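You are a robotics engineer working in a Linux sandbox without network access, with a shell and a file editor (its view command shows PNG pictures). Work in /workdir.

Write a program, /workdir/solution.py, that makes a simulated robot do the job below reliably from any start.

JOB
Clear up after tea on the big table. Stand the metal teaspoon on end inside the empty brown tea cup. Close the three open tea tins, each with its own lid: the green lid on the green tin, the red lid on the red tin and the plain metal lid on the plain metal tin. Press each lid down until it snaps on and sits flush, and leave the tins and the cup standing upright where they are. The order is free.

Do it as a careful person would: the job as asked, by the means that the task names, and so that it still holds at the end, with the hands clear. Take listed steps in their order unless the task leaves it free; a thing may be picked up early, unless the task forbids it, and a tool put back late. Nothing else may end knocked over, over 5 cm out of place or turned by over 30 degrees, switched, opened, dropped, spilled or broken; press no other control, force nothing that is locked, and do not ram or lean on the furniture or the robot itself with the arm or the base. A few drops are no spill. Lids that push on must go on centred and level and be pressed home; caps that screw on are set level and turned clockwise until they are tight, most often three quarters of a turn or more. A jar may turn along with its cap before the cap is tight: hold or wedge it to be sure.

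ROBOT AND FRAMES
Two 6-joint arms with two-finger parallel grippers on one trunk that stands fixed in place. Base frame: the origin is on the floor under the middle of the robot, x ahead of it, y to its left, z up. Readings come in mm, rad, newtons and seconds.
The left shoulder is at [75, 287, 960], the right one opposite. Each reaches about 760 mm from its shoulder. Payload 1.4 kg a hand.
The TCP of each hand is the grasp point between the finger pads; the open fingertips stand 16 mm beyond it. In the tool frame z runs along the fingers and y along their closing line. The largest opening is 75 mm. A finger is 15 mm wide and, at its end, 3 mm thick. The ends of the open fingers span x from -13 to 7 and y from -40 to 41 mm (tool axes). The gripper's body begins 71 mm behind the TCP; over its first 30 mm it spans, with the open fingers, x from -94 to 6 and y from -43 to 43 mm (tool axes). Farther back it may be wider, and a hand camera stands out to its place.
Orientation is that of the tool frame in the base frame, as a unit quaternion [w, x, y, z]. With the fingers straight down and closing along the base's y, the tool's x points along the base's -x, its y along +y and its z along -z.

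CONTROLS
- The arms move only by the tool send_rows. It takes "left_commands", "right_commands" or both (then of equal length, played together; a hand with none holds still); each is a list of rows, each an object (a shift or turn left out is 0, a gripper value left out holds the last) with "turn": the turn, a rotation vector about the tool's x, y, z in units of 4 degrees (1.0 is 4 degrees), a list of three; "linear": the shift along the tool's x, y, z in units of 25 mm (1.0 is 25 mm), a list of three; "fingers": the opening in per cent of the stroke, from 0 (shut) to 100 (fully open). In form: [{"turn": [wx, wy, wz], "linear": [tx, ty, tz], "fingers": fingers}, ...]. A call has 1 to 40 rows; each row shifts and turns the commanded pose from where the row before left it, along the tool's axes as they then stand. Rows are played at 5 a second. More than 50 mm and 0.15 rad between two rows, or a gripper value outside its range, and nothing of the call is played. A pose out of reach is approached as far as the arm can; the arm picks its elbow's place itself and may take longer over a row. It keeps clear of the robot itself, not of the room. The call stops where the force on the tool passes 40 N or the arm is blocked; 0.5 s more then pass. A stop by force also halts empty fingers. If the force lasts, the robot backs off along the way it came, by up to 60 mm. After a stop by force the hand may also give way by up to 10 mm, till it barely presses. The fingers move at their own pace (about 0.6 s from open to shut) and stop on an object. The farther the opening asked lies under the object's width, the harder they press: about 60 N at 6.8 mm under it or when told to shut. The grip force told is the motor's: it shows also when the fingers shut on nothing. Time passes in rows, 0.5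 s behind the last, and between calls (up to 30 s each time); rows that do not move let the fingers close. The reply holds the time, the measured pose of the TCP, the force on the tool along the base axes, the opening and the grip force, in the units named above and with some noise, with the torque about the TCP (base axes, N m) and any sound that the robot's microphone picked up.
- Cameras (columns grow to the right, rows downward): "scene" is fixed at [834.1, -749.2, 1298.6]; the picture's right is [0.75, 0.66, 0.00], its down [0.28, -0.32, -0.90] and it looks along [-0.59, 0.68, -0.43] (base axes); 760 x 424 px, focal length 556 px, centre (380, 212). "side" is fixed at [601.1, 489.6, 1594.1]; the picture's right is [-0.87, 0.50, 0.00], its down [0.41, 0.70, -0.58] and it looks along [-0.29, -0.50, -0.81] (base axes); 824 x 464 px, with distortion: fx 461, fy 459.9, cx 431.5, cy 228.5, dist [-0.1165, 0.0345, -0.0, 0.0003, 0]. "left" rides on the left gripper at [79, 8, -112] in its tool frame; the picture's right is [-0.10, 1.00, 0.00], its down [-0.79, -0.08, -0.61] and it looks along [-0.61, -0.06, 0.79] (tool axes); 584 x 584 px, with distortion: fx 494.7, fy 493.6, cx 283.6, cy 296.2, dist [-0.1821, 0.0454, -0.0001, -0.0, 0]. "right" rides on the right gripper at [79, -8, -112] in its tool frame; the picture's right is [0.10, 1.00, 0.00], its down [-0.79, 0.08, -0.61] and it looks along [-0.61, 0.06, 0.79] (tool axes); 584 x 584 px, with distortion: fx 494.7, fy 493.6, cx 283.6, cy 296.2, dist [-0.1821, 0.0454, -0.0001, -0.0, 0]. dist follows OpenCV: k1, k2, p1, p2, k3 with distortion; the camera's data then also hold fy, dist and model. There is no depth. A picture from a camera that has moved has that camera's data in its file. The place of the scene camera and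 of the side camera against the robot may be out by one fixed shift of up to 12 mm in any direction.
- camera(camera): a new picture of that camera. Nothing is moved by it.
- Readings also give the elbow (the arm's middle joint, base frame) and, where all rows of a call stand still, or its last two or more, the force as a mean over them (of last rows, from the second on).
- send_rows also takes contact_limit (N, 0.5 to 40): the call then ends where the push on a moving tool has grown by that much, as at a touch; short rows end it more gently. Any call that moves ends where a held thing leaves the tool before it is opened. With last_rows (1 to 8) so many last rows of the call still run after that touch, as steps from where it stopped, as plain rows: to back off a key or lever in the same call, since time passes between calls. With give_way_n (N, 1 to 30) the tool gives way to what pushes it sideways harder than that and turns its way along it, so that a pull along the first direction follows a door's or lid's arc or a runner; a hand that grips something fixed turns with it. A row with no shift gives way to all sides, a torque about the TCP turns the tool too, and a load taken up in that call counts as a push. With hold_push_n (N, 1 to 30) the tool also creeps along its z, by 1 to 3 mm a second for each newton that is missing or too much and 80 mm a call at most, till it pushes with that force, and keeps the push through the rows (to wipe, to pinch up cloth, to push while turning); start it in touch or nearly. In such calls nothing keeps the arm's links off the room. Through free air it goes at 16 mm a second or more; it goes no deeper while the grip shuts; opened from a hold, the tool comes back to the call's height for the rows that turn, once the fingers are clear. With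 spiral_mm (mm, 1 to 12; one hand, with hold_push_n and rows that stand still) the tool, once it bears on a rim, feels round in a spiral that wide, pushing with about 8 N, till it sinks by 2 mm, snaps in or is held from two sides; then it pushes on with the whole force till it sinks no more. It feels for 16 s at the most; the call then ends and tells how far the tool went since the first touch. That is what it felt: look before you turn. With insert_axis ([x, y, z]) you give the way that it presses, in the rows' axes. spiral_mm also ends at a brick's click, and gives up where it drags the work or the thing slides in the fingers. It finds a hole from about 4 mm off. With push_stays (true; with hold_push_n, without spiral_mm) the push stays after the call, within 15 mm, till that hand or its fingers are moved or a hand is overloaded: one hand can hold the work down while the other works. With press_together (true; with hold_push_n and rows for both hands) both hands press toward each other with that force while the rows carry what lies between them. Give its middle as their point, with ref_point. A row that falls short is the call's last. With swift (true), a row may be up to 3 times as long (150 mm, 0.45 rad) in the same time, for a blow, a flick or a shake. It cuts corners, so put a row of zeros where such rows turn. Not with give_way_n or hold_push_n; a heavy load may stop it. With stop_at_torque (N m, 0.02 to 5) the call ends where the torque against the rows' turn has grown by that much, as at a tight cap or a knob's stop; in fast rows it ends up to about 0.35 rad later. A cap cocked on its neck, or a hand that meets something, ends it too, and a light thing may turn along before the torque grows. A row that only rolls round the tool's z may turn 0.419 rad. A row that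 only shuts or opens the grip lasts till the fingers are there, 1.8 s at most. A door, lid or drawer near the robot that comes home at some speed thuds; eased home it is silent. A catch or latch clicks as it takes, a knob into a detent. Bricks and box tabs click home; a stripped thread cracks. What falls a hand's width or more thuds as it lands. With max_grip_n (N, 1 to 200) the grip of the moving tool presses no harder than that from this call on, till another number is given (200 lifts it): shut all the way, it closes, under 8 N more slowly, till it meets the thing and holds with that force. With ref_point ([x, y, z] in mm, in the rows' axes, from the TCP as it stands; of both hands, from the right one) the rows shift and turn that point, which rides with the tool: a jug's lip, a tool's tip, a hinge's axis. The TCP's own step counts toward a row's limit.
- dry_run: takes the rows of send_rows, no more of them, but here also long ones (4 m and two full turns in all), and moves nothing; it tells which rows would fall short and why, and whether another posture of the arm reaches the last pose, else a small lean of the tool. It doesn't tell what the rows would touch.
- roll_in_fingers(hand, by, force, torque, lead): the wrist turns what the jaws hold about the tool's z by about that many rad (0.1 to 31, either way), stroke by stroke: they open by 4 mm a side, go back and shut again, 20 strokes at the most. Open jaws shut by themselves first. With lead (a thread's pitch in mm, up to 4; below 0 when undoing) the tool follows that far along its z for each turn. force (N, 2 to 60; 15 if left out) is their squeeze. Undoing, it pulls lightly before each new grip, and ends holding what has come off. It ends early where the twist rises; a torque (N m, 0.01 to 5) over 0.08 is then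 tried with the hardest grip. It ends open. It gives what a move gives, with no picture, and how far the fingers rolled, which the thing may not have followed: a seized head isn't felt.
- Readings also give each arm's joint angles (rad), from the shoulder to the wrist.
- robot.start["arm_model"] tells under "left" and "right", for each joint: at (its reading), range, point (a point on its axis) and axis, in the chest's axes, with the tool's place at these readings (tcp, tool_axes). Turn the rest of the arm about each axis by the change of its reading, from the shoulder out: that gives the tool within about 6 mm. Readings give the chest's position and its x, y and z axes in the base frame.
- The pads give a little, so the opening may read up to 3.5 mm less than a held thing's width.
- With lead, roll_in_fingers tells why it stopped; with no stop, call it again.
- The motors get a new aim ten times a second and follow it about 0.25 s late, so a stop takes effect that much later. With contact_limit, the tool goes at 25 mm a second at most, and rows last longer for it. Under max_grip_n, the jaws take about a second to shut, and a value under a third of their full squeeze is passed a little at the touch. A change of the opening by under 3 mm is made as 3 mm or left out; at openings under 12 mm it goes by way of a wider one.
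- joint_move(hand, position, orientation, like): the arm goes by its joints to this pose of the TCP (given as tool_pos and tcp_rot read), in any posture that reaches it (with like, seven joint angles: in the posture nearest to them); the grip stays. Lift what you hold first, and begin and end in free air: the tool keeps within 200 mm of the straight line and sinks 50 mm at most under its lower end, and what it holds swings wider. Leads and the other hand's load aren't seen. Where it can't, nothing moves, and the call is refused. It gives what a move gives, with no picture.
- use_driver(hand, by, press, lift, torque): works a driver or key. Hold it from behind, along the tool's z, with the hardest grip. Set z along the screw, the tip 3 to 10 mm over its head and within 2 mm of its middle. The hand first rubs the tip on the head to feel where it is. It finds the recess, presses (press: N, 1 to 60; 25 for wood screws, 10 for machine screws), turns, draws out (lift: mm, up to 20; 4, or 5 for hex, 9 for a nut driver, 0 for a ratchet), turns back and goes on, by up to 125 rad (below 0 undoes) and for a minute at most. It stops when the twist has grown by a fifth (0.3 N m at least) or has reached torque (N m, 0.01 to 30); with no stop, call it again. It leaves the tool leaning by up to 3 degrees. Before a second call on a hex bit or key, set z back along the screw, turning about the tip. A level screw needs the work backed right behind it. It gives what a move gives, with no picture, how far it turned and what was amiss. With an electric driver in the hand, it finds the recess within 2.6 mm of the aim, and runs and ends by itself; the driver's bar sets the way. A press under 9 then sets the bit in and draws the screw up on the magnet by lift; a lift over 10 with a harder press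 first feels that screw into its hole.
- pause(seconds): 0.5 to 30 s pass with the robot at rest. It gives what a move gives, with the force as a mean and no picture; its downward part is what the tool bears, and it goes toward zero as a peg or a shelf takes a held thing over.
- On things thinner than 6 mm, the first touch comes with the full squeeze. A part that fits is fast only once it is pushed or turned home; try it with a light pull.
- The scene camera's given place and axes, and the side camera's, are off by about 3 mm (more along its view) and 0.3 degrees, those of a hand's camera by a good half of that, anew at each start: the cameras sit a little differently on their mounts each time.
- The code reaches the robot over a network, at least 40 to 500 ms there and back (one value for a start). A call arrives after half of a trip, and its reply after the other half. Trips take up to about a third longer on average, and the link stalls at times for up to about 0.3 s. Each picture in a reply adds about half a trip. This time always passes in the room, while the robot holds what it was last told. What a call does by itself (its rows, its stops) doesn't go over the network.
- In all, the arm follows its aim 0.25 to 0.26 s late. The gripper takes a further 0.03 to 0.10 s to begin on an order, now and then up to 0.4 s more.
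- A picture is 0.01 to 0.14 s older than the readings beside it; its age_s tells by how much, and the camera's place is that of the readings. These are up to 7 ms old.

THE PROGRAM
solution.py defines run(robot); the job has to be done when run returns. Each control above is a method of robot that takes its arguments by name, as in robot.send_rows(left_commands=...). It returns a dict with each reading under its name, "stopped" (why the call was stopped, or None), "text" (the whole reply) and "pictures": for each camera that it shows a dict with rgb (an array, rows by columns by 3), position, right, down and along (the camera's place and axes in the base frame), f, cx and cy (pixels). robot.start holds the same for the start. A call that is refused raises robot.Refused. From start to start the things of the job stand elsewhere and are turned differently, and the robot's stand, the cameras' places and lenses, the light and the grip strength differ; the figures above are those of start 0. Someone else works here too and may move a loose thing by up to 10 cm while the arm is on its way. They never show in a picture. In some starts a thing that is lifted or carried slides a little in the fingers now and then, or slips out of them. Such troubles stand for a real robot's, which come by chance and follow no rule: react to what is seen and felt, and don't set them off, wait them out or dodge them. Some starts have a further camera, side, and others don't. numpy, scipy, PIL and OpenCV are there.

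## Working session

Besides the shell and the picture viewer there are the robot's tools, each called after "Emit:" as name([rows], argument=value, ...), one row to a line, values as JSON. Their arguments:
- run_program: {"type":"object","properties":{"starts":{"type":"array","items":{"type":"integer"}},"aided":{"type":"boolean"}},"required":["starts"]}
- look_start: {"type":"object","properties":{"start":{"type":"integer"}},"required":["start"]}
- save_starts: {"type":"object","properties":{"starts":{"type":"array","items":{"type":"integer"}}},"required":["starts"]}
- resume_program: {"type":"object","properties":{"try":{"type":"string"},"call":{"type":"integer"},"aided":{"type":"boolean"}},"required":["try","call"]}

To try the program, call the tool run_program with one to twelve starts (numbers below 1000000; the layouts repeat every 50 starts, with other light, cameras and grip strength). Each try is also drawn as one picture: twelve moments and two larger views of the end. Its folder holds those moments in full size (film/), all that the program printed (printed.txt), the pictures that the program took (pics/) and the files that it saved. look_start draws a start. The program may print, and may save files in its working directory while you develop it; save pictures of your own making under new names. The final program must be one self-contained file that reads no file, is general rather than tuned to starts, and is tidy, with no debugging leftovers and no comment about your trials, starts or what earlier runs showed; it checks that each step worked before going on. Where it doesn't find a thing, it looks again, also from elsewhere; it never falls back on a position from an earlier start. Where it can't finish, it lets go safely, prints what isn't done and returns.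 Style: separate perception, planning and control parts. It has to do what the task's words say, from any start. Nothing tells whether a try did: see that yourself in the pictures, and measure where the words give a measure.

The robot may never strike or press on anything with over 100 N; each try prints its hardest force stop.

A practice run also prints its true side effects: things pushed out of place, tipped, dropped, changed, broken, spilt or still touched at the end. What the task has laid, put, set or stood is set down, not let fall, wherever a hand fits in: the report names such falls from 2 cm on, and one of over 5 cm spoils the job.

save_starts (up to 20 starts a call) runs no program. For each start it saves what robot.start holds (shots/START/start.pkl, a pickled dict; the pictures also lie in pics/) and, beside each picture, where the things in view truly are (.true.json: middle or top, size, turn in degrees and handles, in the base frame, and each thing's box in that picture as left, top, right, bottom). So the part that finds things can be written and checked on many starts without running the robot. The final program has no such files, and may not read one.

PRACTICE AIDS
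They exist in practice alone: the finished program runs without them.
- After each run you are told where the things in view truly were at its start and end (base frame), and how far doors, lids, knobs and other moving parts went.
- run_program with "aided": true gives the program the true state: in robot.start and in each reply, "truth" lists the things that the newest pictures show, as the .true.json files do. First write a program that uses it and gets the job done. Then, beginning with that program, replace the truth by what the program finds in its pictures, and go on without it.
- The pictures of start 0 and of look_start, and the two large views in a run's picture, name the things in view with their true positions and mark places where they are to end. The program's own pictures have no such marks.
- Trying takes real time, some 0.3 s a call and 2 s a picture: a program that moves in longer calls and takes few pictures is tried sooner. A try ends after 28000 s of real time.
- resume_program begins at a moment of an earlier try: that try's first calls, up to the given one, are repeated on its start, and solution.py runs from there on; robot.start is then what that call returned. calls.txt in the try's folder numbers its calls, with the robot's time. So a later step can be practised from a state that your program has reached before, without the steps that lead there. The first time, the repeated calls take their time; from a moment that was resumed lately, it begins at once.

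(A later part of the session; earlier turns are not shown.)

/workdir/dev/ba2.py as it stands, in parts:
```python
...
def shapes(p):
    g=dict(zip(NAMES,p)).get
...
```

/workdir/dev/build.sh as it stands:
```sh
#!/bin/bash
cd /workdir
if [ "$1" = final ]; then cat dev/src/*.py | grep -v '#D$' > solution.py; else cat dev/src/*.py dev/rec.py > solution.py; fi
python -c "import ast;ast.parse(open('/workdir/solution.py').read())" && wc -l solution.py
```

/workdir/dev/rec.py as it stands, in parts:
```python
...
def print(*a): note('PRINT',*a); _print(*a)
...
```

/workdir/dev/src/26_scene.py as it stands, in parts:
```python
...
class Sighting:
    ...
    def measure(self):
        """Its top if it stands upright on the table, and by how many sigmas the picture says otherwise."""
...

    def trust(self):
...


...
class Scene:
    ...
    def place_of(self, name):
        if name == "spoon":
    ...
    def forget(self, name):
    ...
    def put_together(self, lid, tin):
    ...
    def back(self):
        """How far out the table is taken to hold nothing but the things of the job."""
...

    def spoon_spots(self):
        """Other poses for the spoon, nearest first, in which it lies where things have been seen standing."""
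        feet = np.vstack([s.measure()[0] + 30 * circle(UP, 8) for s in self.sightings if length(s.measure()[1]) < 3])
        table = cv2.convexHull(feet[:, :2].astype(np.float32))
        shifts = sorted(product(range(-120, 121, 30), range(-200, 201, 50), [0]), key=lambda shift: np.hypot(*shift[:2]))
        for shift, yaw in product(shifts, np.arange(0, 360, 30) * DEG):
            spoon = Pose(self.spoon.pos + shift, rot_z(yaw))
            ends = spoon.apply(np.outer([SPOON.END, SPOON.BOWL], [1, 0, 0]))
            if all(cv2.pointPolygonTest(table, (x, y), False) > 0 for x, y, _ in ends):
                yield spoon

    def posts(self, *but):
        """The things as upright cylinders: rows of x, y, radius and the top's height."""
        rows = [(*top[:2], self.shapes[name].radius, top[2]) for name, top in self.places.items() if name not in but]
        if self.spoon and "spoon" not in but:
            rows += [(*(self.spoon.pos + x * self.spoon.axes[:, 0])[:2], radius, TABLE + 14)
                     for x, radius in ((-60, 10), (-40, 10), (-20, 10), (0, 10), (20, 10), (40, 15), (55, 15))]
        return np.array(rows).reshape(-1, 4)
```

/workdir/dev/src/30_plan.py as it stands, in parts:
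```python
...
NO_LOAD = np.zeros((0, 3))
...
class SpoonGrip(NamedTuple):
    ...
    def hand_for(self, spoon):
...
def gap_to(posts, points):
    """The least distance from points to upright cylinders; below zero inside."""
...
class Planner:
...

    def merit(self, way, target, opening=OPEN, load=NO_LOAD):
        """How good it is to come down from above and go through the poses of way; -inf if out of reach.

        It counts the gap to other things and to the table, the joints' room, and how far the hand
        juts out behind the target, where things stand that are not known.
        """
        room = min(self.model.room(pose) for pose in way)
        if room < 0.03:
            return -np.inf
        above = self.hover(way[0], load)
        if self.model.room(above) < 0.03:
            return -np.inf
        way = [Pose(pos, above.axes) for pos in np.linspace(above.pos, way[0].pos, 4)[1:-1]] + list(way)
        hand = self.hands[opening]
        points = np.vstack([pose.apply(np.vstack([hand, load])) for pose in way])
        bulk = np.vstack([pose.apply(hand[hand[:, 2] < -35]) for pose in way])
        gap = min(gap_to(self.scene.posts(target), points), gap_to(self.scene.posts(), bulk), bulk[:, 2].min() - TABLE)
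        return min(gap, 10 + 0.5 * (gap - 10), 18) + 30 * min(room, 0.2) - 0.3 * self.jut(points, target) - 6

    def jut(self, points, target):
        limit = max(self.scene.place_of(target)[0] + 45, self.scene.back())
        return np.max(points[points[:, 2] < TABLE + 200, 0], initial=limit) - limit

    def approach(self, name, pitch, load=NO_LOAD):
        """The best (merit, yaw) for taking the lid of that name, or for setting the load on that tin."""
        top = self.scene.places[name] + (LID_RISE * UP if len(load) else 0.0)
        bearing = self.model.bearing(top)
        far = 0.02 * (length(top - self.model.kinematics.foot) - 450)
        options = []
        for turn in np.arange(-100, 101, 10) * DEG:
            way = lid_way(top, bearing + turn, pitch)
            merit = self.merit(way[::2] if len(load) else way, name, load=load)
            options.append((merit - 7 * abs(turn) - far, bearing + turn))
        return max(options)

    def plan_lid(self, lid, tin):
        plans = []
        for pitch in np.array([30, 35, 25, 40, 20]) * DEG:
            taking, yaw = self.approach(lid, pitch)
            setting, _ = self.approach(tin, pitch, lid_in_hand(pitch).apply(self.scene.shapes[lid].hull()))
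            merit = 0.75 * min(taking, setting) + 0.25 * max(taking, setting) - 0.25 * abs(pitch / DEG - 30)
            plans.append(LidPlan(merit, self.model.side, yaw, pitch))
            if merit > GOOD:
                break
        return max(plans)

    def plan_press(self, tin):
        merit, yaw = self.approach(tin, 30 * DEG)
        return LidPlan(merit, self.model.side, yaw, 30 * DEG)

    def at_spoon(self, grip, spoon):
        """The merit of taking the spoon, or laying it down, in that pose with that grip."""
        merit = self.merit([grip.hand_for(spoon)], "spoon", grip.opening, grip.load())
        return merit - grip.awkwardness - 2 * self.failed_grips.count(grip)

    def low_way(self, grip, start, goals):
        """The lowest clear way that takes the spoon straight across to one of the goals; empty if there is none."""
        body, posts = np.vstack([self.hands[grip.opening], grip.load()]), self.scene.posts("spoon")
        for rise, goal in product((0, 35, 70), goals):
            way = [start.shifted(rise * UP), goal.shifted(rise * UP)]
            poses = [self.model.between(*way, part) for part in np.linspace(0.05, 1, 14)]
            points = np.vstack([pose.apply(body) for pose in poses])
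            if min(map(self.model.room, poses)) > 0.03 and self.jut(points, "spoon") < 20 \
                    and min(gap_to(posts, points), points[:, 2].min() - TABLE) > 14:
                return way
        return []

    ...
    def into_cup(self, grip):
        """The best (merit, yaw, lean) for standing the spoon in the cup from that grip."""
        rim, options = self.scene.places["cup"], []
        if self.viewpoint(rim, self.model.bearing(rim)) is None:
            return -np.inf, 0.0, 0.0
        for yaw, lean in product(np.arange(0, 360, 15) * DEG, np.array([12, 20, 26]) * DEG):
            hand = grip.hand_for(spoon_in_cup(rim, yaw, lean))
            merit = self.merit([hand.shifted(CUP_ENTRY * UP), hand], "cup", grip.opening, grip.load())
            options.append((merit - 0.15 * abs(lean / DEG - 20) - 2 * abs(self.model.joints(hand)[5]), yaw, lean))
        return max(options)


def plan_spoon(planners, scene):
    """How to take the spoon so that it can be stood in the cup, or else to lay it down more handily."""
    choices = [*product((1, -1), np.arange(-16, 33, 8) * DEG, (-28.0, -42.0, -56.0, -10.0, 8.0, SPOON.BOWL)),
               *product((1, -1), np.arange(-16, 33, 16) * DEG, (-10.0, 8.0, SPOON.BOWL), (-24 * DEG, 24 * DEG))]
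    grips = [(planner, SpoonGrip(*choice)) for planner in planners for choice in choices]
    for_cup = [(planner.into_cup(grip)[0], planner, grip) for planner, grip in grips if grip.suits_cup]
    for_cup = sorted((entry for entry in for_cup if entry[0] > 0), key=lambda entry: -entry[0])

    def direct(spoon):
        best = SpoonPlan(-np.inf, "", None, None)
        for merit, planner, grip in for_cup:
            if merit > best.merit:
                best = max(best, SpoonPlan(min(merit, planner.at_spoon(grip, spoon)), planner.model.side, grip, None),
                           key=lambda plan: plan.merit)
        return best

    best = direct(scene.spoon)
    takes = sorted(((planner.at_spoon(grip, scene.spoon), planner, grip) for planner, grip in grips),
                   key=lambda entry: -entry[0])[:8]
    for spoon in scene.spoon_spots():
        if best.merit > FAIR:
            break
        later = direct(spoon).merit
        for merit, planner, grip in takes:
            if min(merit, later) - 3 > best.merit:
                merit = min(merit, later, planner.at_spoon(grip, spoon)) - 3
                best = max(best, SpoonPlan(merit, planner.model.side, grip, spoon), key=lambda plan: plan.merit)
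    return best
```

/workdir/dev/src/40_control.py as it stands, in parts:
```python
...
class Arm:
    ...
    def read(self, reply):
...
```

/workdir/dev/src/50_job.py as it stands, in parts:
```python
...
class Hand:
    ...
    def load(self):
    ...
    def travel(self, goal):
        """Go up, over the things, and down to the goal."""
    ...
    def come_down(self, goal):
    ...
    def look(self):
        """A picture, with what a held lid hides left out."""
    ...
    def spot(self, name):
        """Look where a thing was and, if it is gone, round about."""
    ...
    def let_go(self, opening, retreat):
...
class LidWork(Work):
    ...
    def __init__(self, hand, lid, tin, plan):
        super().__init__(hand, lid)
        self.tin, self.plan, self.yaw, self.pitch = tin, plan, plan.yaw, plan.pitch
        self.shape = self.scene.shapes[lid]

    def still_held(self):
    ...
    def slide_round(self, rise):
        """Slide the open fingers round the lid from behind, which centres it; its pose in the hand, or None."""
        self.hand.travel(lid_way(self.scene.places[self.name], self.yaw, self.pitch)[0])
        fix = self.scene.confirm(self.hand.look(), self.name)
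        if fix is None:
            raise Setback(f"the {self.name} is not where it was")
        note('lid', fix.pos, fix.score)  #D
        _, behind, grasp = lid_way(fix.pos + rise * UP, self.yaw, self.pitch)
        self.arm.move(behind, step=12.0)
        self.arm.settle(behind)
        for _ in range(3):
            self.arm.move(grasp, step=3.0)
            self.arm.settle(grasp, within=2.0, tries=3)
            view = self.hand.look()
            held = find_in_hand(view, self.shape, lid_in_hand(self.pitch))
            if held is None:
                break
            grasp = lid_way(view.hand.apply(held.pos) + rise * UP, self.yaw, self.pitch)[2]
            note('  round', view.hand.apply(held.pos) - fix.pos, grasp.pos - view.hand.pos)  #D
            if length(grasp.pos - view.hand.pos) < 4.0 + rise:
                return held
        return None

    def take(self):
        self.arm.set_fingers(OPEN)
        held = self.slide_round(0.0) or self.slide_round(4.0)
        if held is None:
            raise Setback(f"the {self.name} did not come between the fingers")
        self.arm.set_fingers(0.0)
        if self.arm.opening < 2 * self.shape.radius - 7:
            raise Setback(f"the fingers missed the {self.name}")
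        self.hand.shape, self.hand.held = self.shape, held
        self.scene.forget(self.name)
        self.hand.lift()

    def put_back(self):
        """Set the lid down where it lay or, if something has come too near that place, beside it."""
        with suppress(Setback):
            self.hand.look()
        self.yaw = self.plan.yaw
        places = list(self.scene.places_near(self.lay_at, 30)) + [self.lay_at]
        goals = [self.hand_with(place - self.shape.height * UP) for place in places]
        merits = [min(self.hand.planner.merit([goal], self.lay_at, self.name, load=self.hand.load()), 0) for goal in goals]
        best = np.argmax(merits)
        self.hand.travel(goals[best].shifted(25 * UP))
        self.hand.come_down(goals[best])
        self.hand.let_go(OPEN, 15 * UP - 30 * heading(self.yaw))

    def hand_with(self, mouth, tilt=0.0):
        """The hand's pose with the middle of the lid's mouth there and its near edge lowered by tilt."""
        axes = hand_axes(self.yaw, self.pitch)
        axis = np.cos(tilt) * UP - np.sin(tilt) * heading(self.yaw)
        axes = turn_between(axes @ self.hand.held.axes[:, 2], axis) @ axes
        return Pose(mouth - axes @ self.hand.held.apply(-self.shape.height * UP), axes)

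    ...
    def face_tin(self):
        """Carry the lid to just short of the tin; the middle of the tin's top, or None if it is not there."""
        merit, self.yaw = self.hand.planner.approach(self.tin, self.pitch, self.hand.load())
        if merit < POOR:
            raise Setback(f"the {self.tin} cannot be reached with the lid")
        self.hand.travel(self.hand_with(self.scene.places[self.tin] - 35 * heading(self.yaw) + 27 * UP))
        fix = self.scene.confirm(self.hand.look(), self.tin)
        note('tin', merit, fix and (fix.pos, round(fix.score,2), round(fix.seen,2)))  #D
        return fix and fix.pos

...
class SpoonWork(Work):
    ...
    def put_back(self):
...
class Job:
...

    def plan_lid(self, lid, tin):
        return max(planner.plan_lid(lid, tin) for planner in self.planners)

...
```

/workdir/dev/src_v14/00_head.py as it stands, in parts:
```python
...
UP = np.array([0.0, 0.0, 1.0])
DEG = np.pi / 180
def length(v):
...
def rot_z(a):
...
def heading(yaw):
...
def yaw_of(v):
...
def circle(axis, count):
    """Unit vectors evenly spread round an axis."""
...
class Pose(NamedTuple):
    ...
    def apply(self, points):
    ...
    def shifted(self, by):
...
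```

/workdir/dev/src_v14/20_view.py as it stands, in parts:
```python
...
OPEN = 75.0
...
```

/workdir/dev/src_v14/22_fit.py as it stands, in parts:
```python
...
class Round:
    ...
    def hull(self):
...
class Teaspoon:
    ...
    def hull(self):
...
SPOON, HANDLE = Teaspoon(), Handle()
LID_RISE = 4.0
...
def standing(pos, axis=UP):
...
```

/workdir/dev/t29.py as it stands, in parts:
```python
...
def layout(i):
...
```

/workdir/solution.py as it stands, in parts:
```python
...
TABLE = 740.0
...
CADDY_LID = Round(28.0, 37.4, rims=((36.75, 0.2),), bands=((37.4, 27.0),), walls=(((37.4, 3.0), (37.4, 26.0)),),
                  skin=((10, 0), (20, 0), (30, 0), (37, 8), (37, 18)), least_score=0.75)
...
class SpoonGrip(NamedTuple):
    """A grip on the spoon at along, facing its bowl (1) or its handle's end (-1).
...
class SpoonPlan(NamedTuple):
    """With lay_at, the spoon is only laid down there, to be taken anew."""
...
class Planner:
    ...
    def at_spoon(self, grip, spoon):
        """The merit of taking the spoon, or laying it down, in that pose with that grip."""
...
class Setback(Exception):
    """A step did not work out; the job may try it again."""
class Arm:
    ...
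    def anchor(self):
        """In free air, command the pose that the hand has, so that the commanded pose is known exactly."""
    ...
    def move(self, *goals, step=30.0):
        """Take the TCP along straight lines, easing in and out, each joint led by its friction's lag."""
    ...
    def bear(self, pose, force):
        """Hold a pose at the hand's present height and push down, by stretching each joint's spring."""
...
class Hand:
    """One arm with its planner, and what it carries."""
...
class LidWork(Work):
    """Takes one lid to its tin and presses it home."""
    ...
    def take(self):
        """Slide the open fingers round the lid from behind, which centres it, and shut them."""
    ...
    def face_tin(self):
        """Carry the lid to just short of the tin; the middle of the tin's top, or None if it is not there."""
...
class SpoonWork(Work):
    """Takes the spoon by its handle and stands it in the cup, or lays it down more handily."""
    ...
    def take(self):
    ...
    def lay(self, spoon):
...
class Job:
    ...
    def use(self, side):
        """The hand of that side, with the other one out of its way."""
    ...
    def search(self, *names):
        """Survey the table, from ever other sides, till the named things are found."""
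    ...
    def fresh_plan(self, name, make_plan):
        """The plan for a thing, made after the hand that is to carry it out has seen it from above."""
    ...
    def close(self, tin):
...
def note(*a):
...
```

```bash
cd /workdir && python - <<'E'
p='dev/src/50_job.py'; s=open(p).read()
old=s[s.index('''    def put_back(self):
        """Set the lid down where'''):s.index("    def hand_with(self, mouth")]
new='''    def put_back(self):
        with suppress(Setback):
            self.hand.look()
        top, self.yaw = self.hand.planner.lay_lid(self.name, self.lay_at, self.pitch, self.hand.load())
        goal = self.hand_with(top - self.shape.height * UP)
        self.hand.travel(goal.shifted(25 * UP))
        self.hand.come_down(goal)
        self.hand.let_go(OPEN, 15 * UP - 30 * heading(self.yaw))
        self.scene.places[self.name] = top

'''
s=s.replace(old,new)
s=s.replace("< 4.0 + rise:","< 4.0:")
s=s.replace("""        self.shape = self.scene.shapes[lid]
""","""        self.shape, self.lay_at = self.scene.shapes[lid], self.scene.places[lid]
""")
s=s.replace("""        self.hand.shape, self.hand.held = self.shape, held
        self.scene.forget(self.name)
""","""        self.hand.shape, self.hand.held = self.shape, held
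        self.scene.forget(self.name)
""")
s=s.replace("merit, self.yaw = self.hand.planner.approach(self.tin, self.pitch, self.hand.load())","merit, self.yaw = self.hand.planner.approach(self.tin, self.pitch, self.hand.load())")
open(p,'w').write(s)

p='dev/src/30_plan.py'; s=open(p).read()
s=s.replace('''    def merit(self, way, target, opening=OPEN, load=NO_LOAD):''','''    def merit(self, way, target, place, opening=OPEN, load=NO_LOAD):''')
s=s.replace("0.3 * self.jut(points, target) - 6","0.3 * self.jut(points, place) - 6")
s=s.replace('''    def jut(self, points, target):
        limit = max(self.scene.place_of(target)[0] + 45, self.scene.back())''','''    def jut(self, points, place):
        limit = max(place[0] + 45, self.scene.back())''')
s=s.replace('''    def approach(self, name, pitch, load=NO_LOAD):
        """The best (merit, yaw) for taking the lid of that name, or for setting the load on that tin."""
        top = self.scene.places[name] + (LID_RISE * UP if len(load) else 0.0)
        bearing''','''    def approach(self, name, top, pitch, load=NO_LOAD):
        """The best (merit, yaw) for taking a lid whose top is there, or for bringing it there as a load."""
        bearing''')
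s=s.replace("merit = self.merit(way[::2] if len(load) else way, name, load=load)","merit = self.merit(way[::2] if len(load) else way, name, top, load=load)")
s=s.replace('''    def plan_lid(self, lid, tin):
        plans = []''','''    def onto_tin(self, tin, pitch, load):
        return self.approach(tin, self.scene.places[tin] + LID_RISE * UP, pitch, load)

    def lay_lid(self, lid, top, pitch, load):
        """The top and the yaw for laying a lid down: where it lay or, if that is no longer clear, beside it."""
        options = []
        for place in [top] + [spot.pos for spot in self.scene.spots_near(top, [0.0], 20 * circle(UP, 4))][:20]:
            merit, yaw = self.approach(lid, place, pitch, load)
            options.append((merit, place, yaw))
            if merit > 0:
                break
        return max(options, key=lambda option: option[0])[1:]

    def plan_lid(self, lid, tin):
        plans = []''')
s=s.replace("taking, yaw = self.approach(lid, pitch)","taking, yaw = self.approach(lid, self.scene.places[lid], pitch)")
s=s.replace("setting, _ = self.approach(tin, pitch, lid_in_hand","setting, _ = self.onto_tin(tin, pitch, lid_in_hand")
s=s.replace("merit, yaw = self.approach(tin, 30 * DEG)","merit, yaw = self.approach(tin, self.scene.places[tin], 30 * DEG)")
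s=s.replace('''self.merit([grip.hand_for(spoon)], "spoon", grip.opening''','''self.merit([grip.hand_for(spoon)], "spoon", self.scene.spoon.pos, grip.opening''')
s=s.replace('''self.jut(points, "spoon") < 20''','''self.jut(points, self.scene.spoon.pos) < 20''')
s=s.replace('''hand], "cup", grip.opening, grip.load())''','''hand], "cup", rim, grip.opening, grip.load())''')
s=s.replace("    for spoon in scene.spoon_spots():\n","    ends = np.outer([SPOON.END, SPOON.BOWL], [1, 0, 0])\n    for spoon in scene.spots_near(scene.spoon.pos, np.arange(0, 360, 30) * DEG, ends):\n")
open(p,'w').write(s)

p='dev/src/50_job.py'; s=open(p).read()
s=s.replace("self.hand.planner.approach(self.tin, self.pitch, self.hand.load())","self.hand.planner.onto_tin(self.tin, self.pitch, self.hand.load())")
open(p,'w').write(s)

p='dev/src/26_scene.py'; s=open(p).read()
old=s[s.index("    def spoon_spots(self):"):s.index("    def posts(self")]
new='''    def spots_near(self, place, yaws, feet):
        """Poses near a place, nearest first, in which a thing's feet lie where things have been seen standing."""
        seen = np.vstack([s.measure()[0] + 30 * circle(UP, 8) for s in self.sightings if length(s.measure()[1]) < 3])
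        table = cv2.convexHull(seen[:, :2].astype(np.float32))
        shifts = sorted(product(range(-120, 121, 30), range(-200, 201, 50), [0]), key=np.linalg.norm)
        for shift, yaw in product(shifts, yaws):
            pose = Pose(place + shift, rot_z(yaw))
            if all(cv2.pointPolygonTest(table, (x, y), False) > 0 for x, y, _ in pose.apply(feet)):
                yield pose

'''
s=s.replace(old,new)
open(p,'w').write(s)
E
grep -n "approach(\|spoon_spots" dev/src/*.py dev/t29.py dev/t42.py dev/t44.py dev/x*.py | cut -c1-170
```

```text
dev/src/30_plan.py:150:    def approach(self, name, top, pitch, load=NO_LOAD):
dev/src/30_plan.py:162:        return self.approach(tin, self.scene.places[tin] + LID_RISE * UP, pitch, load)
dev/src/30_plan.py:168:            merit, yaw = self.approach(lid, place, pitch, load)
dev/src/30_plan.py:177:            taking, yaw = self.approach(lid, self.scene.places[lid], pitch)
dev/src/30_plan.py:186:        merit, yaw = self.approach(tin, self.scene.places[tin], 30 * DEG)
```

```bash
cd /workdir && cat > dev/x6.py <<'E'

def _exp(robot):
    job=Job(robot); sc=job.scene
    for h in job.hands.values(): h.arm.anchor()
    job.search('spoon',*sc.shapes)
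    def tr(h,name):
        t=[(t['centre'],t.get('tilt')) for t in h.arm.robot.log[-1][2].get('truth',[]) if t['name']==name and 'size' in t]
        return t
    # put back
    for col in ('red','metal'):
        lid,tin=col+' lid',col+' tin'
        try:
            plan=job.fresh_plan(lid,lambda: job.plan_lid(lid,tin)); hand=job.use(plan.side)
            with LidWork(hand,lid,tin,plan) as w:
                w.take(); w.face_tin()
                if col=='metal': sc.places['ghost']=w.lay_at+[30,0,0]; sc.shapes['ghost']=CADDY_LID; sc.trust['ghost']=1
                raise Setback('test')
        except Setback as e:
            hand.look(); note('EXP putback',col,str(e),w.lay_at,sc.places.get(lid))
        sc.forget('ghost'); sc.shapes.pop('ghost',None)
    # no press, then PressWork
    press=Hand.press
    for col in ('red','metal','green'):
        Hand.press=lambda s,seat: s.arm.bear(seat,1.0)
        for k in range(3):
            try: job.close(col+' tin'); note('EXP closed',col,k); break
            except Setback as e: note('EXP',col,k,str(e))
            Hand.press=press
    home=Pose(np.array([sc.places['red tin'][0]-110,sc.places['red tin'][1]-60,TABLE]),sc.spoon.axes)
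    def tr(h):
        t=[t for t in h.arm.robot.log[-1][2].get('truth',[]) if t['name']=='teaspoon']
        return t and (t[0]['foot_top_z'],t[0].get('tilt'),t[0].get('yaw'))
    for al,roll,pitch in ((8,24,16),(8,-24,0),(-10,24,0),(-10,-24,32),(47.5,24,0),(47.5,-24,16),(8,24,-16),(8,-24,32),(-10,24,32),(47.5,24,32),(-10,-24,-16)):
        o=[]
        try:
            job.search('spoon')
            def mk():
                return max((SpoonPlan(p.at_spoon(g,sc.spoon),p.model.side,g,home) for p in job.planners for g in (SpoonGrip(f,pitch*DEG,al,roll*DEG) for f in (1,-1))),key=lambda p:p.merit)
            plan=job.fresh_plan('spoon',mk); hand=job.use(plan.side); o+=[plan.side,plan.grip.facing,round(plan.merit)]
            with SpoonWork(hand,plan.grip) as w:
                w.take(); o+=[hand.arm.opening,tr(hand)]
                hand.arm.move(hand.arm.pose.shifted(20*UP)); hand.look(); o+=[hand.arm.opening,tr(hand)]
                w.lay(home); hand.look(); o+=[tr(hand)]
        except Setback as e: o.append(str(e)[:60])
        note('EXP',al,roll,pitch,*o)
_run=_exp
E
bash dev/build.sh && cat dev/x6.py >> solution.py
```

```text
1705 solution.py
```

Emit:
run_program(starts=[51,55,59], aided=true)

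```text
start 51: the program ran to its end; ended at 664 s after 356 calls; force stops 2, the hardest at 40 N; side effects: none; picture: runs/022_start51/film.png
truly, at the start (base frame, mm): tea caddy middle [538.0, -208.0, 794.0], turned 59.0 degrees; tea caddy middle [540.0, 76.0, 794.0], turned 109.0 degrees; tea tin middle [539.0, -68.0, 805.0], turned 118.0 degrees; teaspoon middle [381.0, 53.0, 747.0], turned -177.0 degrees; brown tea cup middle [543.0, 284.0, 779.0], turned -105.0 degrees; tea caddy lid middle [400.0, 140.0, 754.0], turned 90.0 degrees; tea tin lid middle [390.0, -120.0, 754.0], turned 90.0 degrees; tea caddy lid middle [400.0, -240.0, 754.0], turned 90.0 degrees; coffee mill crank middle [690.0, 252.0, 907.0], turned to -0.0 degrees (shut 0.0, open 360.0)
truly, at the end (base frame, mm): tea caddy middle [541.0, -210.0, 794.0], turned 65.0 degrees; tea caddy middle [540.0, 76.0, 794.0], turned 109.0 degrees; tea tin middle [539.0, -68.0, 805.0], turned 118.0 degrees; teaspoon middle [435.0, 13.0, 747.0], turned -156.0 degrees; brown tea cup middle [543.0, 284.0, 779.0], turned -105.0 degrees; tea caddy lid middle [540.0, 76.0, 839.0], turned 83.0 degrees; tea tin lid middle [539.0, -68.0, 861.0], turned 118.0 degrees; tea caddy lid middle [541.0, -210.0, 839.0], turned 91.0 degrees; coffee mill crank middle [690.0, 252.0, 907.0], turned to -0.0 degrees (shut 0.0, open 360.0); takoyaki griddle switch middle [611.0, -340.0, 770.0], turned to -0.0 degrees (shut 0.0, open 20.0); sesame mortar middle [680.0, 90.0, 772.0], turned 90.0 degrees
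truly, parts that move: coffee mill crank turns from 0 (shut) to 360 (open) degrees: -0 at the start, -0 to -0 on the way, -0 at the end; coffee mill drawer slides from 0 (shut) to 70 (open) mm: -0 at the start, -0 to -0 on the way, -0 at the end; pickle press screw turns from 0 (shut) to 2160 (open) degrees: 0 at the start, 0 to 0 on the way, 0 at the end; pickle press plate slides from 0 (shut) to 25 (open) mm: -0 at the start, -0 to -0 on the way, -0 at the end; takoyaki griddle switch turns from 0 (shut) to 20 (open) degrees: -0 at the start, -0 to -0 on the way, -0 at the end; pickle press spindle slides from 0 (shut) to 121 (open) mm: 0 at the start, 0 to 0 on the way, 0 at the end

start 55: the program ran to its end; ended at 770 s after 396 calls; force stops 1, the hardest at 40 N; side effects: none; picture: runs/022_start55/film.png
truly, at the start (base frame, mm): tea caddy middle [465.0, -278.0, 794.0], turned -155.0 degrees; tea caddy middle [479.0, 66.0, 794.0], turned 19.0 degrees; tea tin middle [439.0, -88.0, 805.0], turned 21.0 degrees; teaspoon middle [321.0, -32.0, 747.0], turned -116.0 degrees; brown tea cup middle [480.0, 282.0, 779.0], turned 71.0 degrees; tea caddy lid middle [350.0, 90.0, 754.0], turned 90.0 degrees; tea caddy lid middle [350.0, -290.0, 754.0], turned 90.0 degrees; tea tin lid middle [340.0, -170.0, 754.0], turned 90.0 degrees; coffee mill crank middle [640.0, 203.0, 907.0], turned to -0.0 degrees (shut 0.0, open 360.0); takoyaki griddle switch middle [561.0, -390.0, 770.0], turned to -0.0 degrees (shut 0.0, open 20.0); sesame mortar middle [630.0, 40.0, 772.0], turned 90.0 degrees; pestle middle [630.0, 146.0, 753.0], turned 91.0 degrees; green tea cup middle [600.0, -110.0, 779.0], turned 90.0 degrees
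truly, at the end (base frame, mm): tea caddy middle [466.0, -279.0, 794.0], turned -153.0 degrees; tea caddy middle [503.0, 87.0, 794.0], turned 16.0 degrees; tea tin middle [439.0, -88.0, 805.0], turned 21.0 degrees; teaspoon middle [380.0, 10.0, 747.0], turned -122.0 degrees; brown tea cup middle [480.0, 282.0, 779.0], turned 71.0 degrees; tea tin lid middle [439.0, -88.0, 861.0], turned 93.0 degrees; tea caddy lid middle [503.0, 87.0, 839.0], turned 97.0 degrees; green tea cup middle [600.0, -110.0, 779.0], turned 90.0 degrees; tea caddy lid middle [466.0, -279.0, 839.0], turned 52.0 degrees; sesame mortar middle [630.0, 40.0, 772.0], turned 90.0 degrees; pestle middle [630.0, 146.0, 753.0], turned 91.0 degrees; kitchen timer middle [400.0, 785.0, 915.0], turned -180.0 degrees; pickle press screw middle [630.0, 521.0, 980.0], turned to 0.0 degrees (shut 0.0, open 2160.0); pickle press spindle middle [630.0, 530.0, 947.0], slid to 0.0 (shut 0.0, open 121.0); kitchen timer start key middle [366.0, 809.0, 930.0], slid to -0.0 (shut 0.0, open 3.0); kitchen timer seconds key middle [400.0, 809.0, 930.0], slid to -0.0 (shut 0.0, open 3.0)
truly, parts that move: coffee mill crank turns from 0 (shut) to 360 (open) degrees: -0 at the start, -0 to -0 on the way, -0 at the end; takoyaki griddle switch turns from 0 (shut) to 20 (open) degrees: -0 at the start, -0 to -0 on the way, -0 at the end; coffee mill drawer slides from 0 (shut) to 70 (open) mm: -0 at the start, -0 to -0 on the way, -0 at the end; pickle press screw turns from 0 (shut) to 2160 (open) degrees: 0 at the start, 0 to 0 on the way, 0 at the end; pickle press spindle slides from 0 (shut) to 121 (open) mm: 0 at the start, 0 to 0 on the way, 0 at the end; pickle press plate slides from 0 (shut) to 25 (open) mm: -0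 at the start, -0 to -0 on the way, -0 at the end; kitchen timer start key slides from 0 (shut) to 3 (open) mm: -0 at the start, -0 to -0 on the way, -0 at the end; kitchen timer seconds key slides from 0 (shut) to 3 (open) mm: -0 at the start, -0 to -0 on the way, -0 at the end

start 59: the program ran to its end; ended at 740 s after 376 calls; force stops 2, the hardest at 40 N; side effects: none; picture: runs/022_start59/film.png
truly, at the start (base frame, mm): tea caddy middle [449.0, -151.0, 794.0], turned 4.0 degrees; tea caddy middle [454.0, 91.0, 794.0], turned -87.0 degrees; tea tin middle [447.0, -34.0, 805.0], turned -174.0 degrees; teaspoon middle [304.0, 54.0, 747.0], turned -69.0 degrees; brown tea cup middle [436.0, 298.0, 779.0], turned 28.0 degrees; tea caddy lid middle [350.0, 190.0, 754.0], turned 90.0 degrees; tea tin lid middle [340.0, -70.0, 754.0], turned 90.0 degrees; tea caddy lid middle [350.0, -190.0, 754.0], turned 90.0 degrees; coffee mill crank middle [640.0, 303.0, 907.0], turned to -0.0 degrees (shut 0.0, open 360.0); green tea cup middle [600.0, -10.0, 779.0], turned 90.0 degrees; sesame mortar middle [630.0, 140.0, 772.0], turned 90.0 degrees; portable gas stove cartridge lever middle [556.0, -633.0, 785.0], slid to 0.0 (shut 0.0, open 30.0); takoyaki griddle switch middle [561.0, -290.0, 770.0], turned to -0.0 degrees (shut 0.0, open 20.0); pestle middle [630.0, 246.0, 753.0], turned 91.0 degrees; portable stove knob middle [557.0, -710.0, 783.0], turned to 0.0 degrees (shut 0.0, open 150.0)
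truly, at the end (base frame, mm): tea caddy middle [449.0, -149.0, 794.0], turned 0.0 degrees; tea caddy middle [454.0, 90.0, 794.0], turned -85.0 degrees; tea tin middle [447.0, -34.0, 805.0], turned -174.0 degrees; teaspoon middle [352.0, 34.0, 747.0], turned -73.0 degrees; brown tea cup middle [436.0, 298.0, 779.0], turned 28.0 degrees; tea tin lid middle [447.0, -34.0, 861.0], turned 83.0 degrees; tea caddy lid middle [454.0, 90.0, 839.0], turned 87.0 degrees; tea caddy lid middle [449.0, -149.0, 839.0], turned 97.0 degrees; green tea cup middle [600.0, -10.0, 779.0], turned 90.0 degrees; sesame mortar middle [630.0, 140.0, 772.0], turned 90.0 degrees; takoyaki griddle middle [650.0, -220.0, 775.0], turned -90.0 degrees; pestle middle [630.0, 246.0, 753.0], turned 91.0 degrees; portable gas stove cartridge lever middle [556.0, -633.0, 785.0], slid to 0.0 (shut 0.0, open 30.0); coffee mill crank middle [640.0, 303.0, 907.0], turned to -0.0 degrees (shut 0.0, open 360.0)
truly, parts that move: coffee mill crank turns from 0 (shut) to 360 (open) degrees: -0 at the start, -0 to -0 on the way, -0 at the end; portable gas stove cartridge lever slides from 0 (shut) to 30 (open) mm: 0 at the start, 0 to 0 on the way, 0 at the end; takoyaki griddle switch turns from 0 (shut) to 20 (open) degrees: -0 at the start, -0 to -0 on the way, -0 at the end; portable stove knob turns from 0 (shut) to 150 (open) degrees: 0 at the start, 0 to 0 on the way, 0 at the end; coffee mill drawer slides from 0 (shut) to 70 (open) mm: -0 at the start, -0 to -0 on the way, -0 at the end; pickle press screw turns from 0 (shut) to 2160 (open) degrees: 0 at the start, 0 to 0 on the way, 0 at the end; pickle press spindle slides from 0 (shut) to 121 (open) mm: 0 at the start, 0 to 0 on the way, 0 at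 the end; pickle press plate slides from 0 (shut) to 25 (open) mm: -0 at the start, -0 to -0 on the way, -0 at the end
```

```bash
cd /workdir && for r in runs/022*; do echo $r; grep "EXP\|!!\|PRINT\|closed\|LOST" $r/notes.txt | cut -c1-200; done
```

```text
runs/022_start51
[46] EXP putback red test [403.7 139.6 768. ] [403.7 139.6 768. ]
[73] EXP putback metal test [ 391.3 -120.2  768. ] [391.3 -20.2 768. ]
[100] closed False (array([542.6,  74.7, 856.2]), 0.6927448491229043)
[100] EXP red 0 the red lid has not snapped on
[116] !! None snap
[122] closed True (array([543.1,  74.1, 854.9]), 0.7875817102983085)
[122] EXP closed red 1
[150] closed False (array([542.2, -67.9, 878.2]), 0.7584921465816139)
[150] EXP metal 0 the metal lid has not snapped on
[162] !! None snap
[168] closed True (array([543.2, -68.3, 876.1]), 0.7923915040745826)
[168] EXP closed metal 1
[197] closed False (array([ 544.8, -211.8,  854.7]), 0.7068987275903622)
[197] EXP green 0 the green lid has not snapped on
[211] !! None snap
[217] closed True (array([ 543.9, -211.6,  853.7]), 0.8015333685846212)
[217] EXP closed green 1
[240] EXP 8 24 16 left -1 11 4.20 ([760.0, 777.0], 8, -179.0) 4.20 ([778.0, 796.0], 7, -179.0) ([739.0, 755.0], 5, 179.0)
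[240] EXP 8 -24 0 no way to get at the spoon
[240] EXP -10 24 0 no way to get at the spoon
[262] EXP -10 -24 32 left -1 9 2.00 ([750.0, 794.0], 66, -169.0) 2.00 ([766.0, 810.0], 66, -169.0) ([736.0, 759.0], 18, -154.0)
[283] EXP 47.50 24 0 left -1 4 4.80 ([754.0, 783.0], 35, -142.0) 4.80 ([771.0, 800.0], 35, -142.0) ([736.0, 759.0], 18, -163.0)
[305] EXP 47.50 -24 16 left -1 4 3.20 ([755.0, 784.0], 32, -170.0) 3.20 ([775.0, 803.0], 31, -170.0) ([736.0, 759.0], 18, 178.0)
[305] EXP 8 24 -16 no way to get at the spoon
[324] EXP 8 -24 32 left -1 11 2.20 ([751.0, 792.0], 69, -172.0) 2.20 ([767.0, 809.0], 69, -172.0) ([736.0, 759.0], 18, -153.0)
[334] !! stopped in row 1 (left hand): the force on the tool passed its limit at 40 N (the readings are from after the stop); the commanded pose is now the measured one None
[338] EXP -10 24 32 left -1 10 stopped in row 1 (left hand): the force on the tool passed i
[348] !! stopped in row 1 (left hand): the force on the tool passed its limit at 40 N (the readings are from after the stop); the commanded pose is now the measured one None
[352] EXP 47.50 24 32 left -1 4 stopped in row 1 (left hand): the force on the tool passed i
[356] EXP -10 -24 -16 no way to get at the spoon
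runs/022_start55
[48] EXP putback red test [347.1  87.  768. ] [347.1  87.  768. ]
[78] EXP putback metal test [ 337.9 -172.3  768. ] [ 367.9 -172.3  768. ]
[106] closed False (array([475.7,  65.2, 855.7]), 0.7192464858395651)
[106] EXP red 0 the red lid has not snapped on
[122] !! None snap
[128] closed True (array([476.3,  65. , 854.4]), 0.7901132186776881)
[128] EXP closed red 1
[154] closed False (array([439.6, -87.9, 877.2]), 0.8203573115415981)
[154] EXP metal 0 the metal lid has not snapped on
[168] !! None snap
[174] closed True (array([439.7, -87.3, 875.8]), 0.8064071435053768)
[174] EXP closed metal 1
[201] closed False (array([ 467. , -279.6,  853.8]), 0.6857756301978717)
[201] EXP green 0 the green lid has not snapped on
[225] !! None snap
[231] closed True (array([ 467.4, -280.8,  853.1]), 0.7434063576453446)
[231] EXP closed green 1
[245] !! stopped in row 6 (left hand): the held thing left the tool; the commanded pose is now the measured one None
[246] LOST spoon
[249] EXP 8 24 16 left 1 11 stopped in row 6 (left hand): the held thing left the tool; 
[294] EXP 8 -24 0 right -1 3 4.40 ([757.0, 776.0], 7, -113.0) 4.40 ([772.0, 792.0], 7, -113.0) ([736.0, 759.0], 18, -115.0)
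[316] EXP -10 24 0 left 1 13 5.20 ([757.0, 781.0], 18, -118.0) 5.20 ([777.0, 801.0], 18, -118.0) ([736.0, 759.0], 18, -117.0)
[316] EXP -10 -24 32 no way to get at the spoon
[338] EXP 47.50 24 0 left 1 7 1.90 ([757.0, 788.0], 20, -125.0) 1.90 ([776.0, 808.0], 20, -125.0) ([737.0, 758.0], 13, -123.0)
[338] EXP 47.50 -24 16 no way to get at the spoon
[371] EXP 8 24 -16 left 1 7 1.50 ([752.0, 797.0], 59, -129.0) 1.50 ([770.0, 815.0], 59, -129.0) ([736.0, 759.0], 18, -126.0)
[371] EXP 8 -24 32 no way to get at the spoon
[379] EXP -10 24 32 no way to get at the spoon
[392] !! stopped in row 1 (right hand): the force on the tool passed its limit at 40 N (the readings are from after the stop); the commanded pose is now the measured one None
[396] EXP 47.50 24 32 right -1 7 stopped in row 1 (right hand): the force on the tool passed 
[396] EXP -10 -24 -16 no way to get at the spoon
runs/022_start59
[46] EXP putback red test [349.1 189.3 768. ] [349.1 189.3 768. ]
[75] EXP putback metal test [340.7 -70.7 768. ] [370.7  29.3 768. ]
[102] closed False (array([455.1,  89.3, 856. ]), 0.7117483622058112)
[102] EXP red 0 the red lid has not snapped on
[113] !! None snap
[119] closed True (array([454.3,  88.7, 854.5]), 0.8038737078424107)
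[119] EXP closed red 1
[150] closed False (array([447.8, -34. , 877.7]), 0.7704801716886086)
[150] EXP metal 0 the metal lid has not snapped on
[164] !! None snap
[170] closed True (array([448.6, -34.4, 876.2]), 0.7385802512395371)
[170] EXP closed metal 1
[197] closed False (array([ 449.7, -149.9,  855. ]), 0.6688596885634067)
[197] EXP green 0 the green lid has not snapped on
[214] !! None snap
[220] closed True (array([ 449.7, -149.7,  853.6]), 0.7139485212357626)
[220] EXP closed green 1
[231] !! stopped in row 1 (left hand): the force on the tool passed its limit at 40 N (the readings are from after the stop); the commanded pose is now the measured one None
[235] EXP 8 24 16 left 1 11 stopped in row 1 (left hand): the force on the tool passed i
[250] EXP 8 -24 0 left 1 -4 the hand did not get down to the spoon
[269] EXP -10 24 0 left 1 13 2.00 ([754.0, 793.0], 61, -84.0) 2.00 ([772.0, 809.0], 62, -84.0) ([740.0, 754.0], 0, -91.0)
[271] EXP -10 -24 32 no way to get at the spoon
[295] EXP 47.50 24 0 left 1 7 2.90 ([754.0, 789.0], 27, -98.0) 2.90 ([771.0, 807.0], 27, -98.0) ([736.0, 759.0], 18, -81.0)
[295] EXP 47.50 -24 16 no way to get at the spoon
[313] !! stopped in row 3 (left hand): the held thing left the tool; the commanded pose is now the measured one None
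[314] LOST spoon
[317] EXP 8 24 -16 left 1 11 5.10 ([756.0, 782.0], 28, -83.0) stopped in row 3 (left hand): the held thing left the tool; 
[336] EXP 8 -24 32 no way to get at the spoon
[349] !! stopped in row 1 (left hand): the force on the tool passed its limit at 40 N (the readings are from after the stop); the commanded pose is now the measured one None
[353] EXP -10 24 32 left 1 13 stopped in row 1 (left hand): the force on the tool passed i
[376] EXP 47.50 24 32 left 1 7 2.40 ([754.0, 792.0], 21, -68.0) 2.40 ([772.0, 811.0], 22, -68.0) ([736.0, 759.0], 18, -73.0)
[376] EXP -10 -24 -16 no way to get at the spoon
```

```bash
cd /workdir && cat dev/moved.py | head -20; python dev/moved.py runs/022_start55 | cut -c1-200 | head -30; cat dev/t44.py
```

```text
import sys,glob
exec(open('/workdir/dev/lib.py').read())
for run in sys.argv[1:]:
    L=pickle.load(open(run+'/log.pkl','rb')); last={}; hands=None
    for i,(name,k,r,_) in enumerate(L):
        if 'left_tool_pos' in r: hands=[np.round(r[s+'_tool_pos']) for s in ('left','right')]
        if name not in('camera','start'): continue
        for n,t in true_things(r.get('truth') or []).items():
            c=np.array(t['centre'])
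            if n in last and 20<length(c-last[n][1])<120 and abs(c[2]-last[n][1][2])<3 and c[2]<812: print(run[-11:],n,last[n],'->',i,c,hands)
            last[n]=(i,c,hands)
022_start55 red tin (284, array([479.,  66., 794.]), [array([ 266.,  453., 1000.]), array([315., -38., 796.])]) -> 294 [503.  87. 794.] [array([ 266.,  453., 1000.]), array([371.,  -4., 786.])]
exec(open('/workdir/dev/t29.py').read().split("if __name__")[0])
rng=np.random.default_rng(int(sys.argv[1]))
def take(pl,sc,f,p,al,roll,skew):
    g=SpoonGrip(f,p,al); h=g.hand_for(Pose(np.zeros(3),np.eye(3)))
    piv=np.array([al,0,0.]); R=rot_x(roll); h=Pose(piv+R@(h.pos-piv)+(g.opening/2+3.5)*abs(np.sin(roll))*UP,R@h.axes)
    sp=Pose(sc.spoon.apply(piv)-sc.spoon.axes@rot_z(skew)@piv,sc.spoon.axes@rot_z(skew))
    return pl.merit([sp.then(h)],'spoon',g.opening,h.inverse().apply(SPOON.hull()))
res=[]
for i in range(int(sys.argv[1]),30,2):
    sc,P=layout(i)
    for c in ('green','red','metal'): sc.put_together(c+' lid',c+' tin')
    s0=sc.spoon; n=0
    for _ in range(400):
        sc.spoon=Pose(s0.pos+shift()*rng.uniform(1,1.3),rot_z(rng.uniform(0,7)) if n%2 else s0.axes)
        if i==29 and n==0: sc.spoon=Pose(np.array([468,-83,740.]),rot_z(-169*DEG))
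        g=gap_to(sc.posts('spoon'),sc.spoon.apply(SPOON.hull()))
        if g<2 or g>25: continue
        n+=1; row=[]
        for rolls,skews,als in (((0,),(0,),(-56,-42,-28,-10,8,47.5)),((-25,25),(0,),(10,)),((-25,25),(0,),(-12,10)),((-35,35),(0,),(-12,10)),((-15,15),(0,),(47.5,)),((-25,25),(-30,30),(10,))):
            row.append(max(take(pl,sc,f,p*DEG,al,r*DEG,k*DEG) for pl in P for f in (1,-1) for p in (-16,0,16,32) for al in als for r in rolls for k in skews))
        res.append(row)
        if row[0]<-3: print(i,sc.spoon.pos[:2].round(),round(yaw_of(sc.spoon.axes[:,0])/DEG),round(g),np.round(row),flush=True)
        if n==6: break
print(len(res))
```

```bash
cd /workdir && cat > dev/t53.py <<'E'
exec(open('/workdir/dev/t29.py').read().split("if __name__")[0])
rng=np.random.default_rng(int(sys.argv[1]))
res=[]
for i in range(int(sys.argv[1]),30,2):
    sc,P=layout(i)
    for c in ('green','red','metal'): sc.put_together(c+' lid',c+' tin')
    s0=sc.spoon; n=0
    for _ in range(400):
        sc.spoon=Pose(s0.pos+shift()*rng.uniform(1,1.3),rot_z(rng.uniform(0,7)) if n%2 else s0.axes)
        if i==29 and n==0: sc.spoon=Pose(np.array([468,-83,740.]),rot_z(-169*DEG))
        g=gap_to(sc.posts('spoon'),sc.spoon.apply(SPOON.hull()))
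        if g<2 or g>25: continue
        n+=1; row=[]
        for rolls,ps,als in (((0,),(-16,0,16,32),(-56,-42,-28,-10,8,47.5)),((-24,24),(-16,0,16),(-10,8,47.5)),((-24,24),(32,),(-10,8,47.5)),((-12,12),(-16,0,16,32),(-28,-10,8,47.5))):
            row.append(max(pl.at_spoon(SpoonGrip(f,p*DEG,al,r*DEG),sc.spoon) for pl in P for f in (1,-1) for p in ps for al in als for r in rolls))
        res.append(row)
        if row[0]<-3: print(i,sc.spoon.pos[:2].round(),round(yaw_of(sc.spoon.axes[:,0])/DEG),round(g),np.round(row),flush=True)
        if n==6: break
print(len(res))
E
(python dev/t53.py 0 >/tmp/o1 2>&1 & python dev/t53.py 1 > /tmp/o2 2>&1; wait); cat /tmp/o1 /tmp/o2
```

```text
0 [ 477. -134.] 91 19 [-12.   8.   7.   6.]
0 [498. -94.] -110 8 [-32.  -6.  -8. -10.]
0 [486. -92.] 91 14 [-6.  2. -5. -2.]
2 [446.  14.] 79 14 [-4.  1. -1. -1.]
2 [471. -57.] 170 8 [-14. -45. -16. -17.]
4 [552.  44.] -81 19 [ -7.   8. -25.   9.]
4 [549. -72.] -6 21 [-25. -48.  -7.  -6.]
4 [547. -74.] 2 17 [-28. -11. -12. -12.]
6 [464.  51.] -74 24 [-5. 12.  9.  8.]
8 [495.  89.] 84 7 [-6.  2.  0.  1.]
8 [485.  26.] 84 19 [-14.   0. -13.  -3.]
10 [423.  24.] -123 4 [-4. -7. -7. -4.]
18 [476. -14.] 90 9 [-7.  4. -2.  1.]
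18 [472. -47.] -115 16 [-25.   2.   2.   4.]
20 [482. -31.] -97 4 [-21.  -1.  -1.  -6.]
20 [476. -42.] -145 8 [-5. -0. -0.  2.]
22 [391.  89.] 119 17 [-14.   2.   3.   2.]
22 [387.  95.] 119 18 [-12.   3.   3.   5.]
24 [466.  71.] 102 12 [-7.  4.  6.  3.]
90
3 [491. -86.] 9 9 [-28. -16. -18. -18.]
5 [417. -44.] -169 8 [-10.  -9.  -7.  -7.]
5 [402. -38.] -116 6 [-19.   1.  -2.  -8.]
9 [390.  73.] -69 16 [-4.  7.  6.  8.]
11 [574. -63.] 21 3 [-40. -19. -22. -26.]
17 [462. -87.] 111 8 [-6. -3. -3. -1.]
17 [461.  -4.] 74 12 [-12.   6.   6.  -0.]
19 [509.  37.] -116 3 [-14. -10. -10.  -9.]
21 [470.  -8.] -126 7 [-9.  2.  2.  5.]
21 [485. -16.] -126 19 [-25.   3.   4.   1.]
25 [470.  -2.] -177 5 [-27. -22. -10. -18.]
27 [495. -14.] 165 21 [-10. -33.  -6.  -4.]
27 [470.  22.] -58 13 [-10.   6.   4.   7.]
29 [468. -83.] -169 11 [-14.  -4.  -4.  -7.]
29 [521. -49.] -164 21 [-16. -14. -10.  -2.]
90
```

```bash
cd /workdir && python - <<'E'
p='dev/src/30_plan.py'; s=open(p).read()
old=s[s.index("    choices = [*product((1, -1), np.arange(-16, 33, 8)"):s.index("    for_cup = [(planner.into_cup")]
new='''    grips = list(product(planners, spoon_grips()))
'''
s=s.replace(old,new)
s=s.replace('''def plan_spoon(planners, scene):''','''def spoon_grips():
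    pitches, places = np.arange(-16, 33, 8) * DEG, (-28.0, -42.0, -56.0, -10.0, 8.0, SPOON.BOWL)
    choices = [*product((1, -1), pitches, places),
               *product((1, -1), pitches[::2], places[3:], (-12 * DEG, 12 * DEG)),
               *product((1, -1), pitches[:5:2], places[3:], (-24 * DEG, 24 * DEG))]
    return [SpoonGrip(*choice) for choice in choices]


def plan_spoon(planners, scene):''')
open(p,'w').write(s)
E
bash dev/build.sh; cp -r dev/src dev/src_v23; python dev/t29.py 2>&1 | tail -5
```

```text
1711 solution.py
Traceback (most recent call last):
  File "/workdir/dev/t29.py", line 19, in <module>
    for i in range(int(sys.argv[1]),30,2):
                       ~~~~~~~~^^^
IndexError: list index out of range
```

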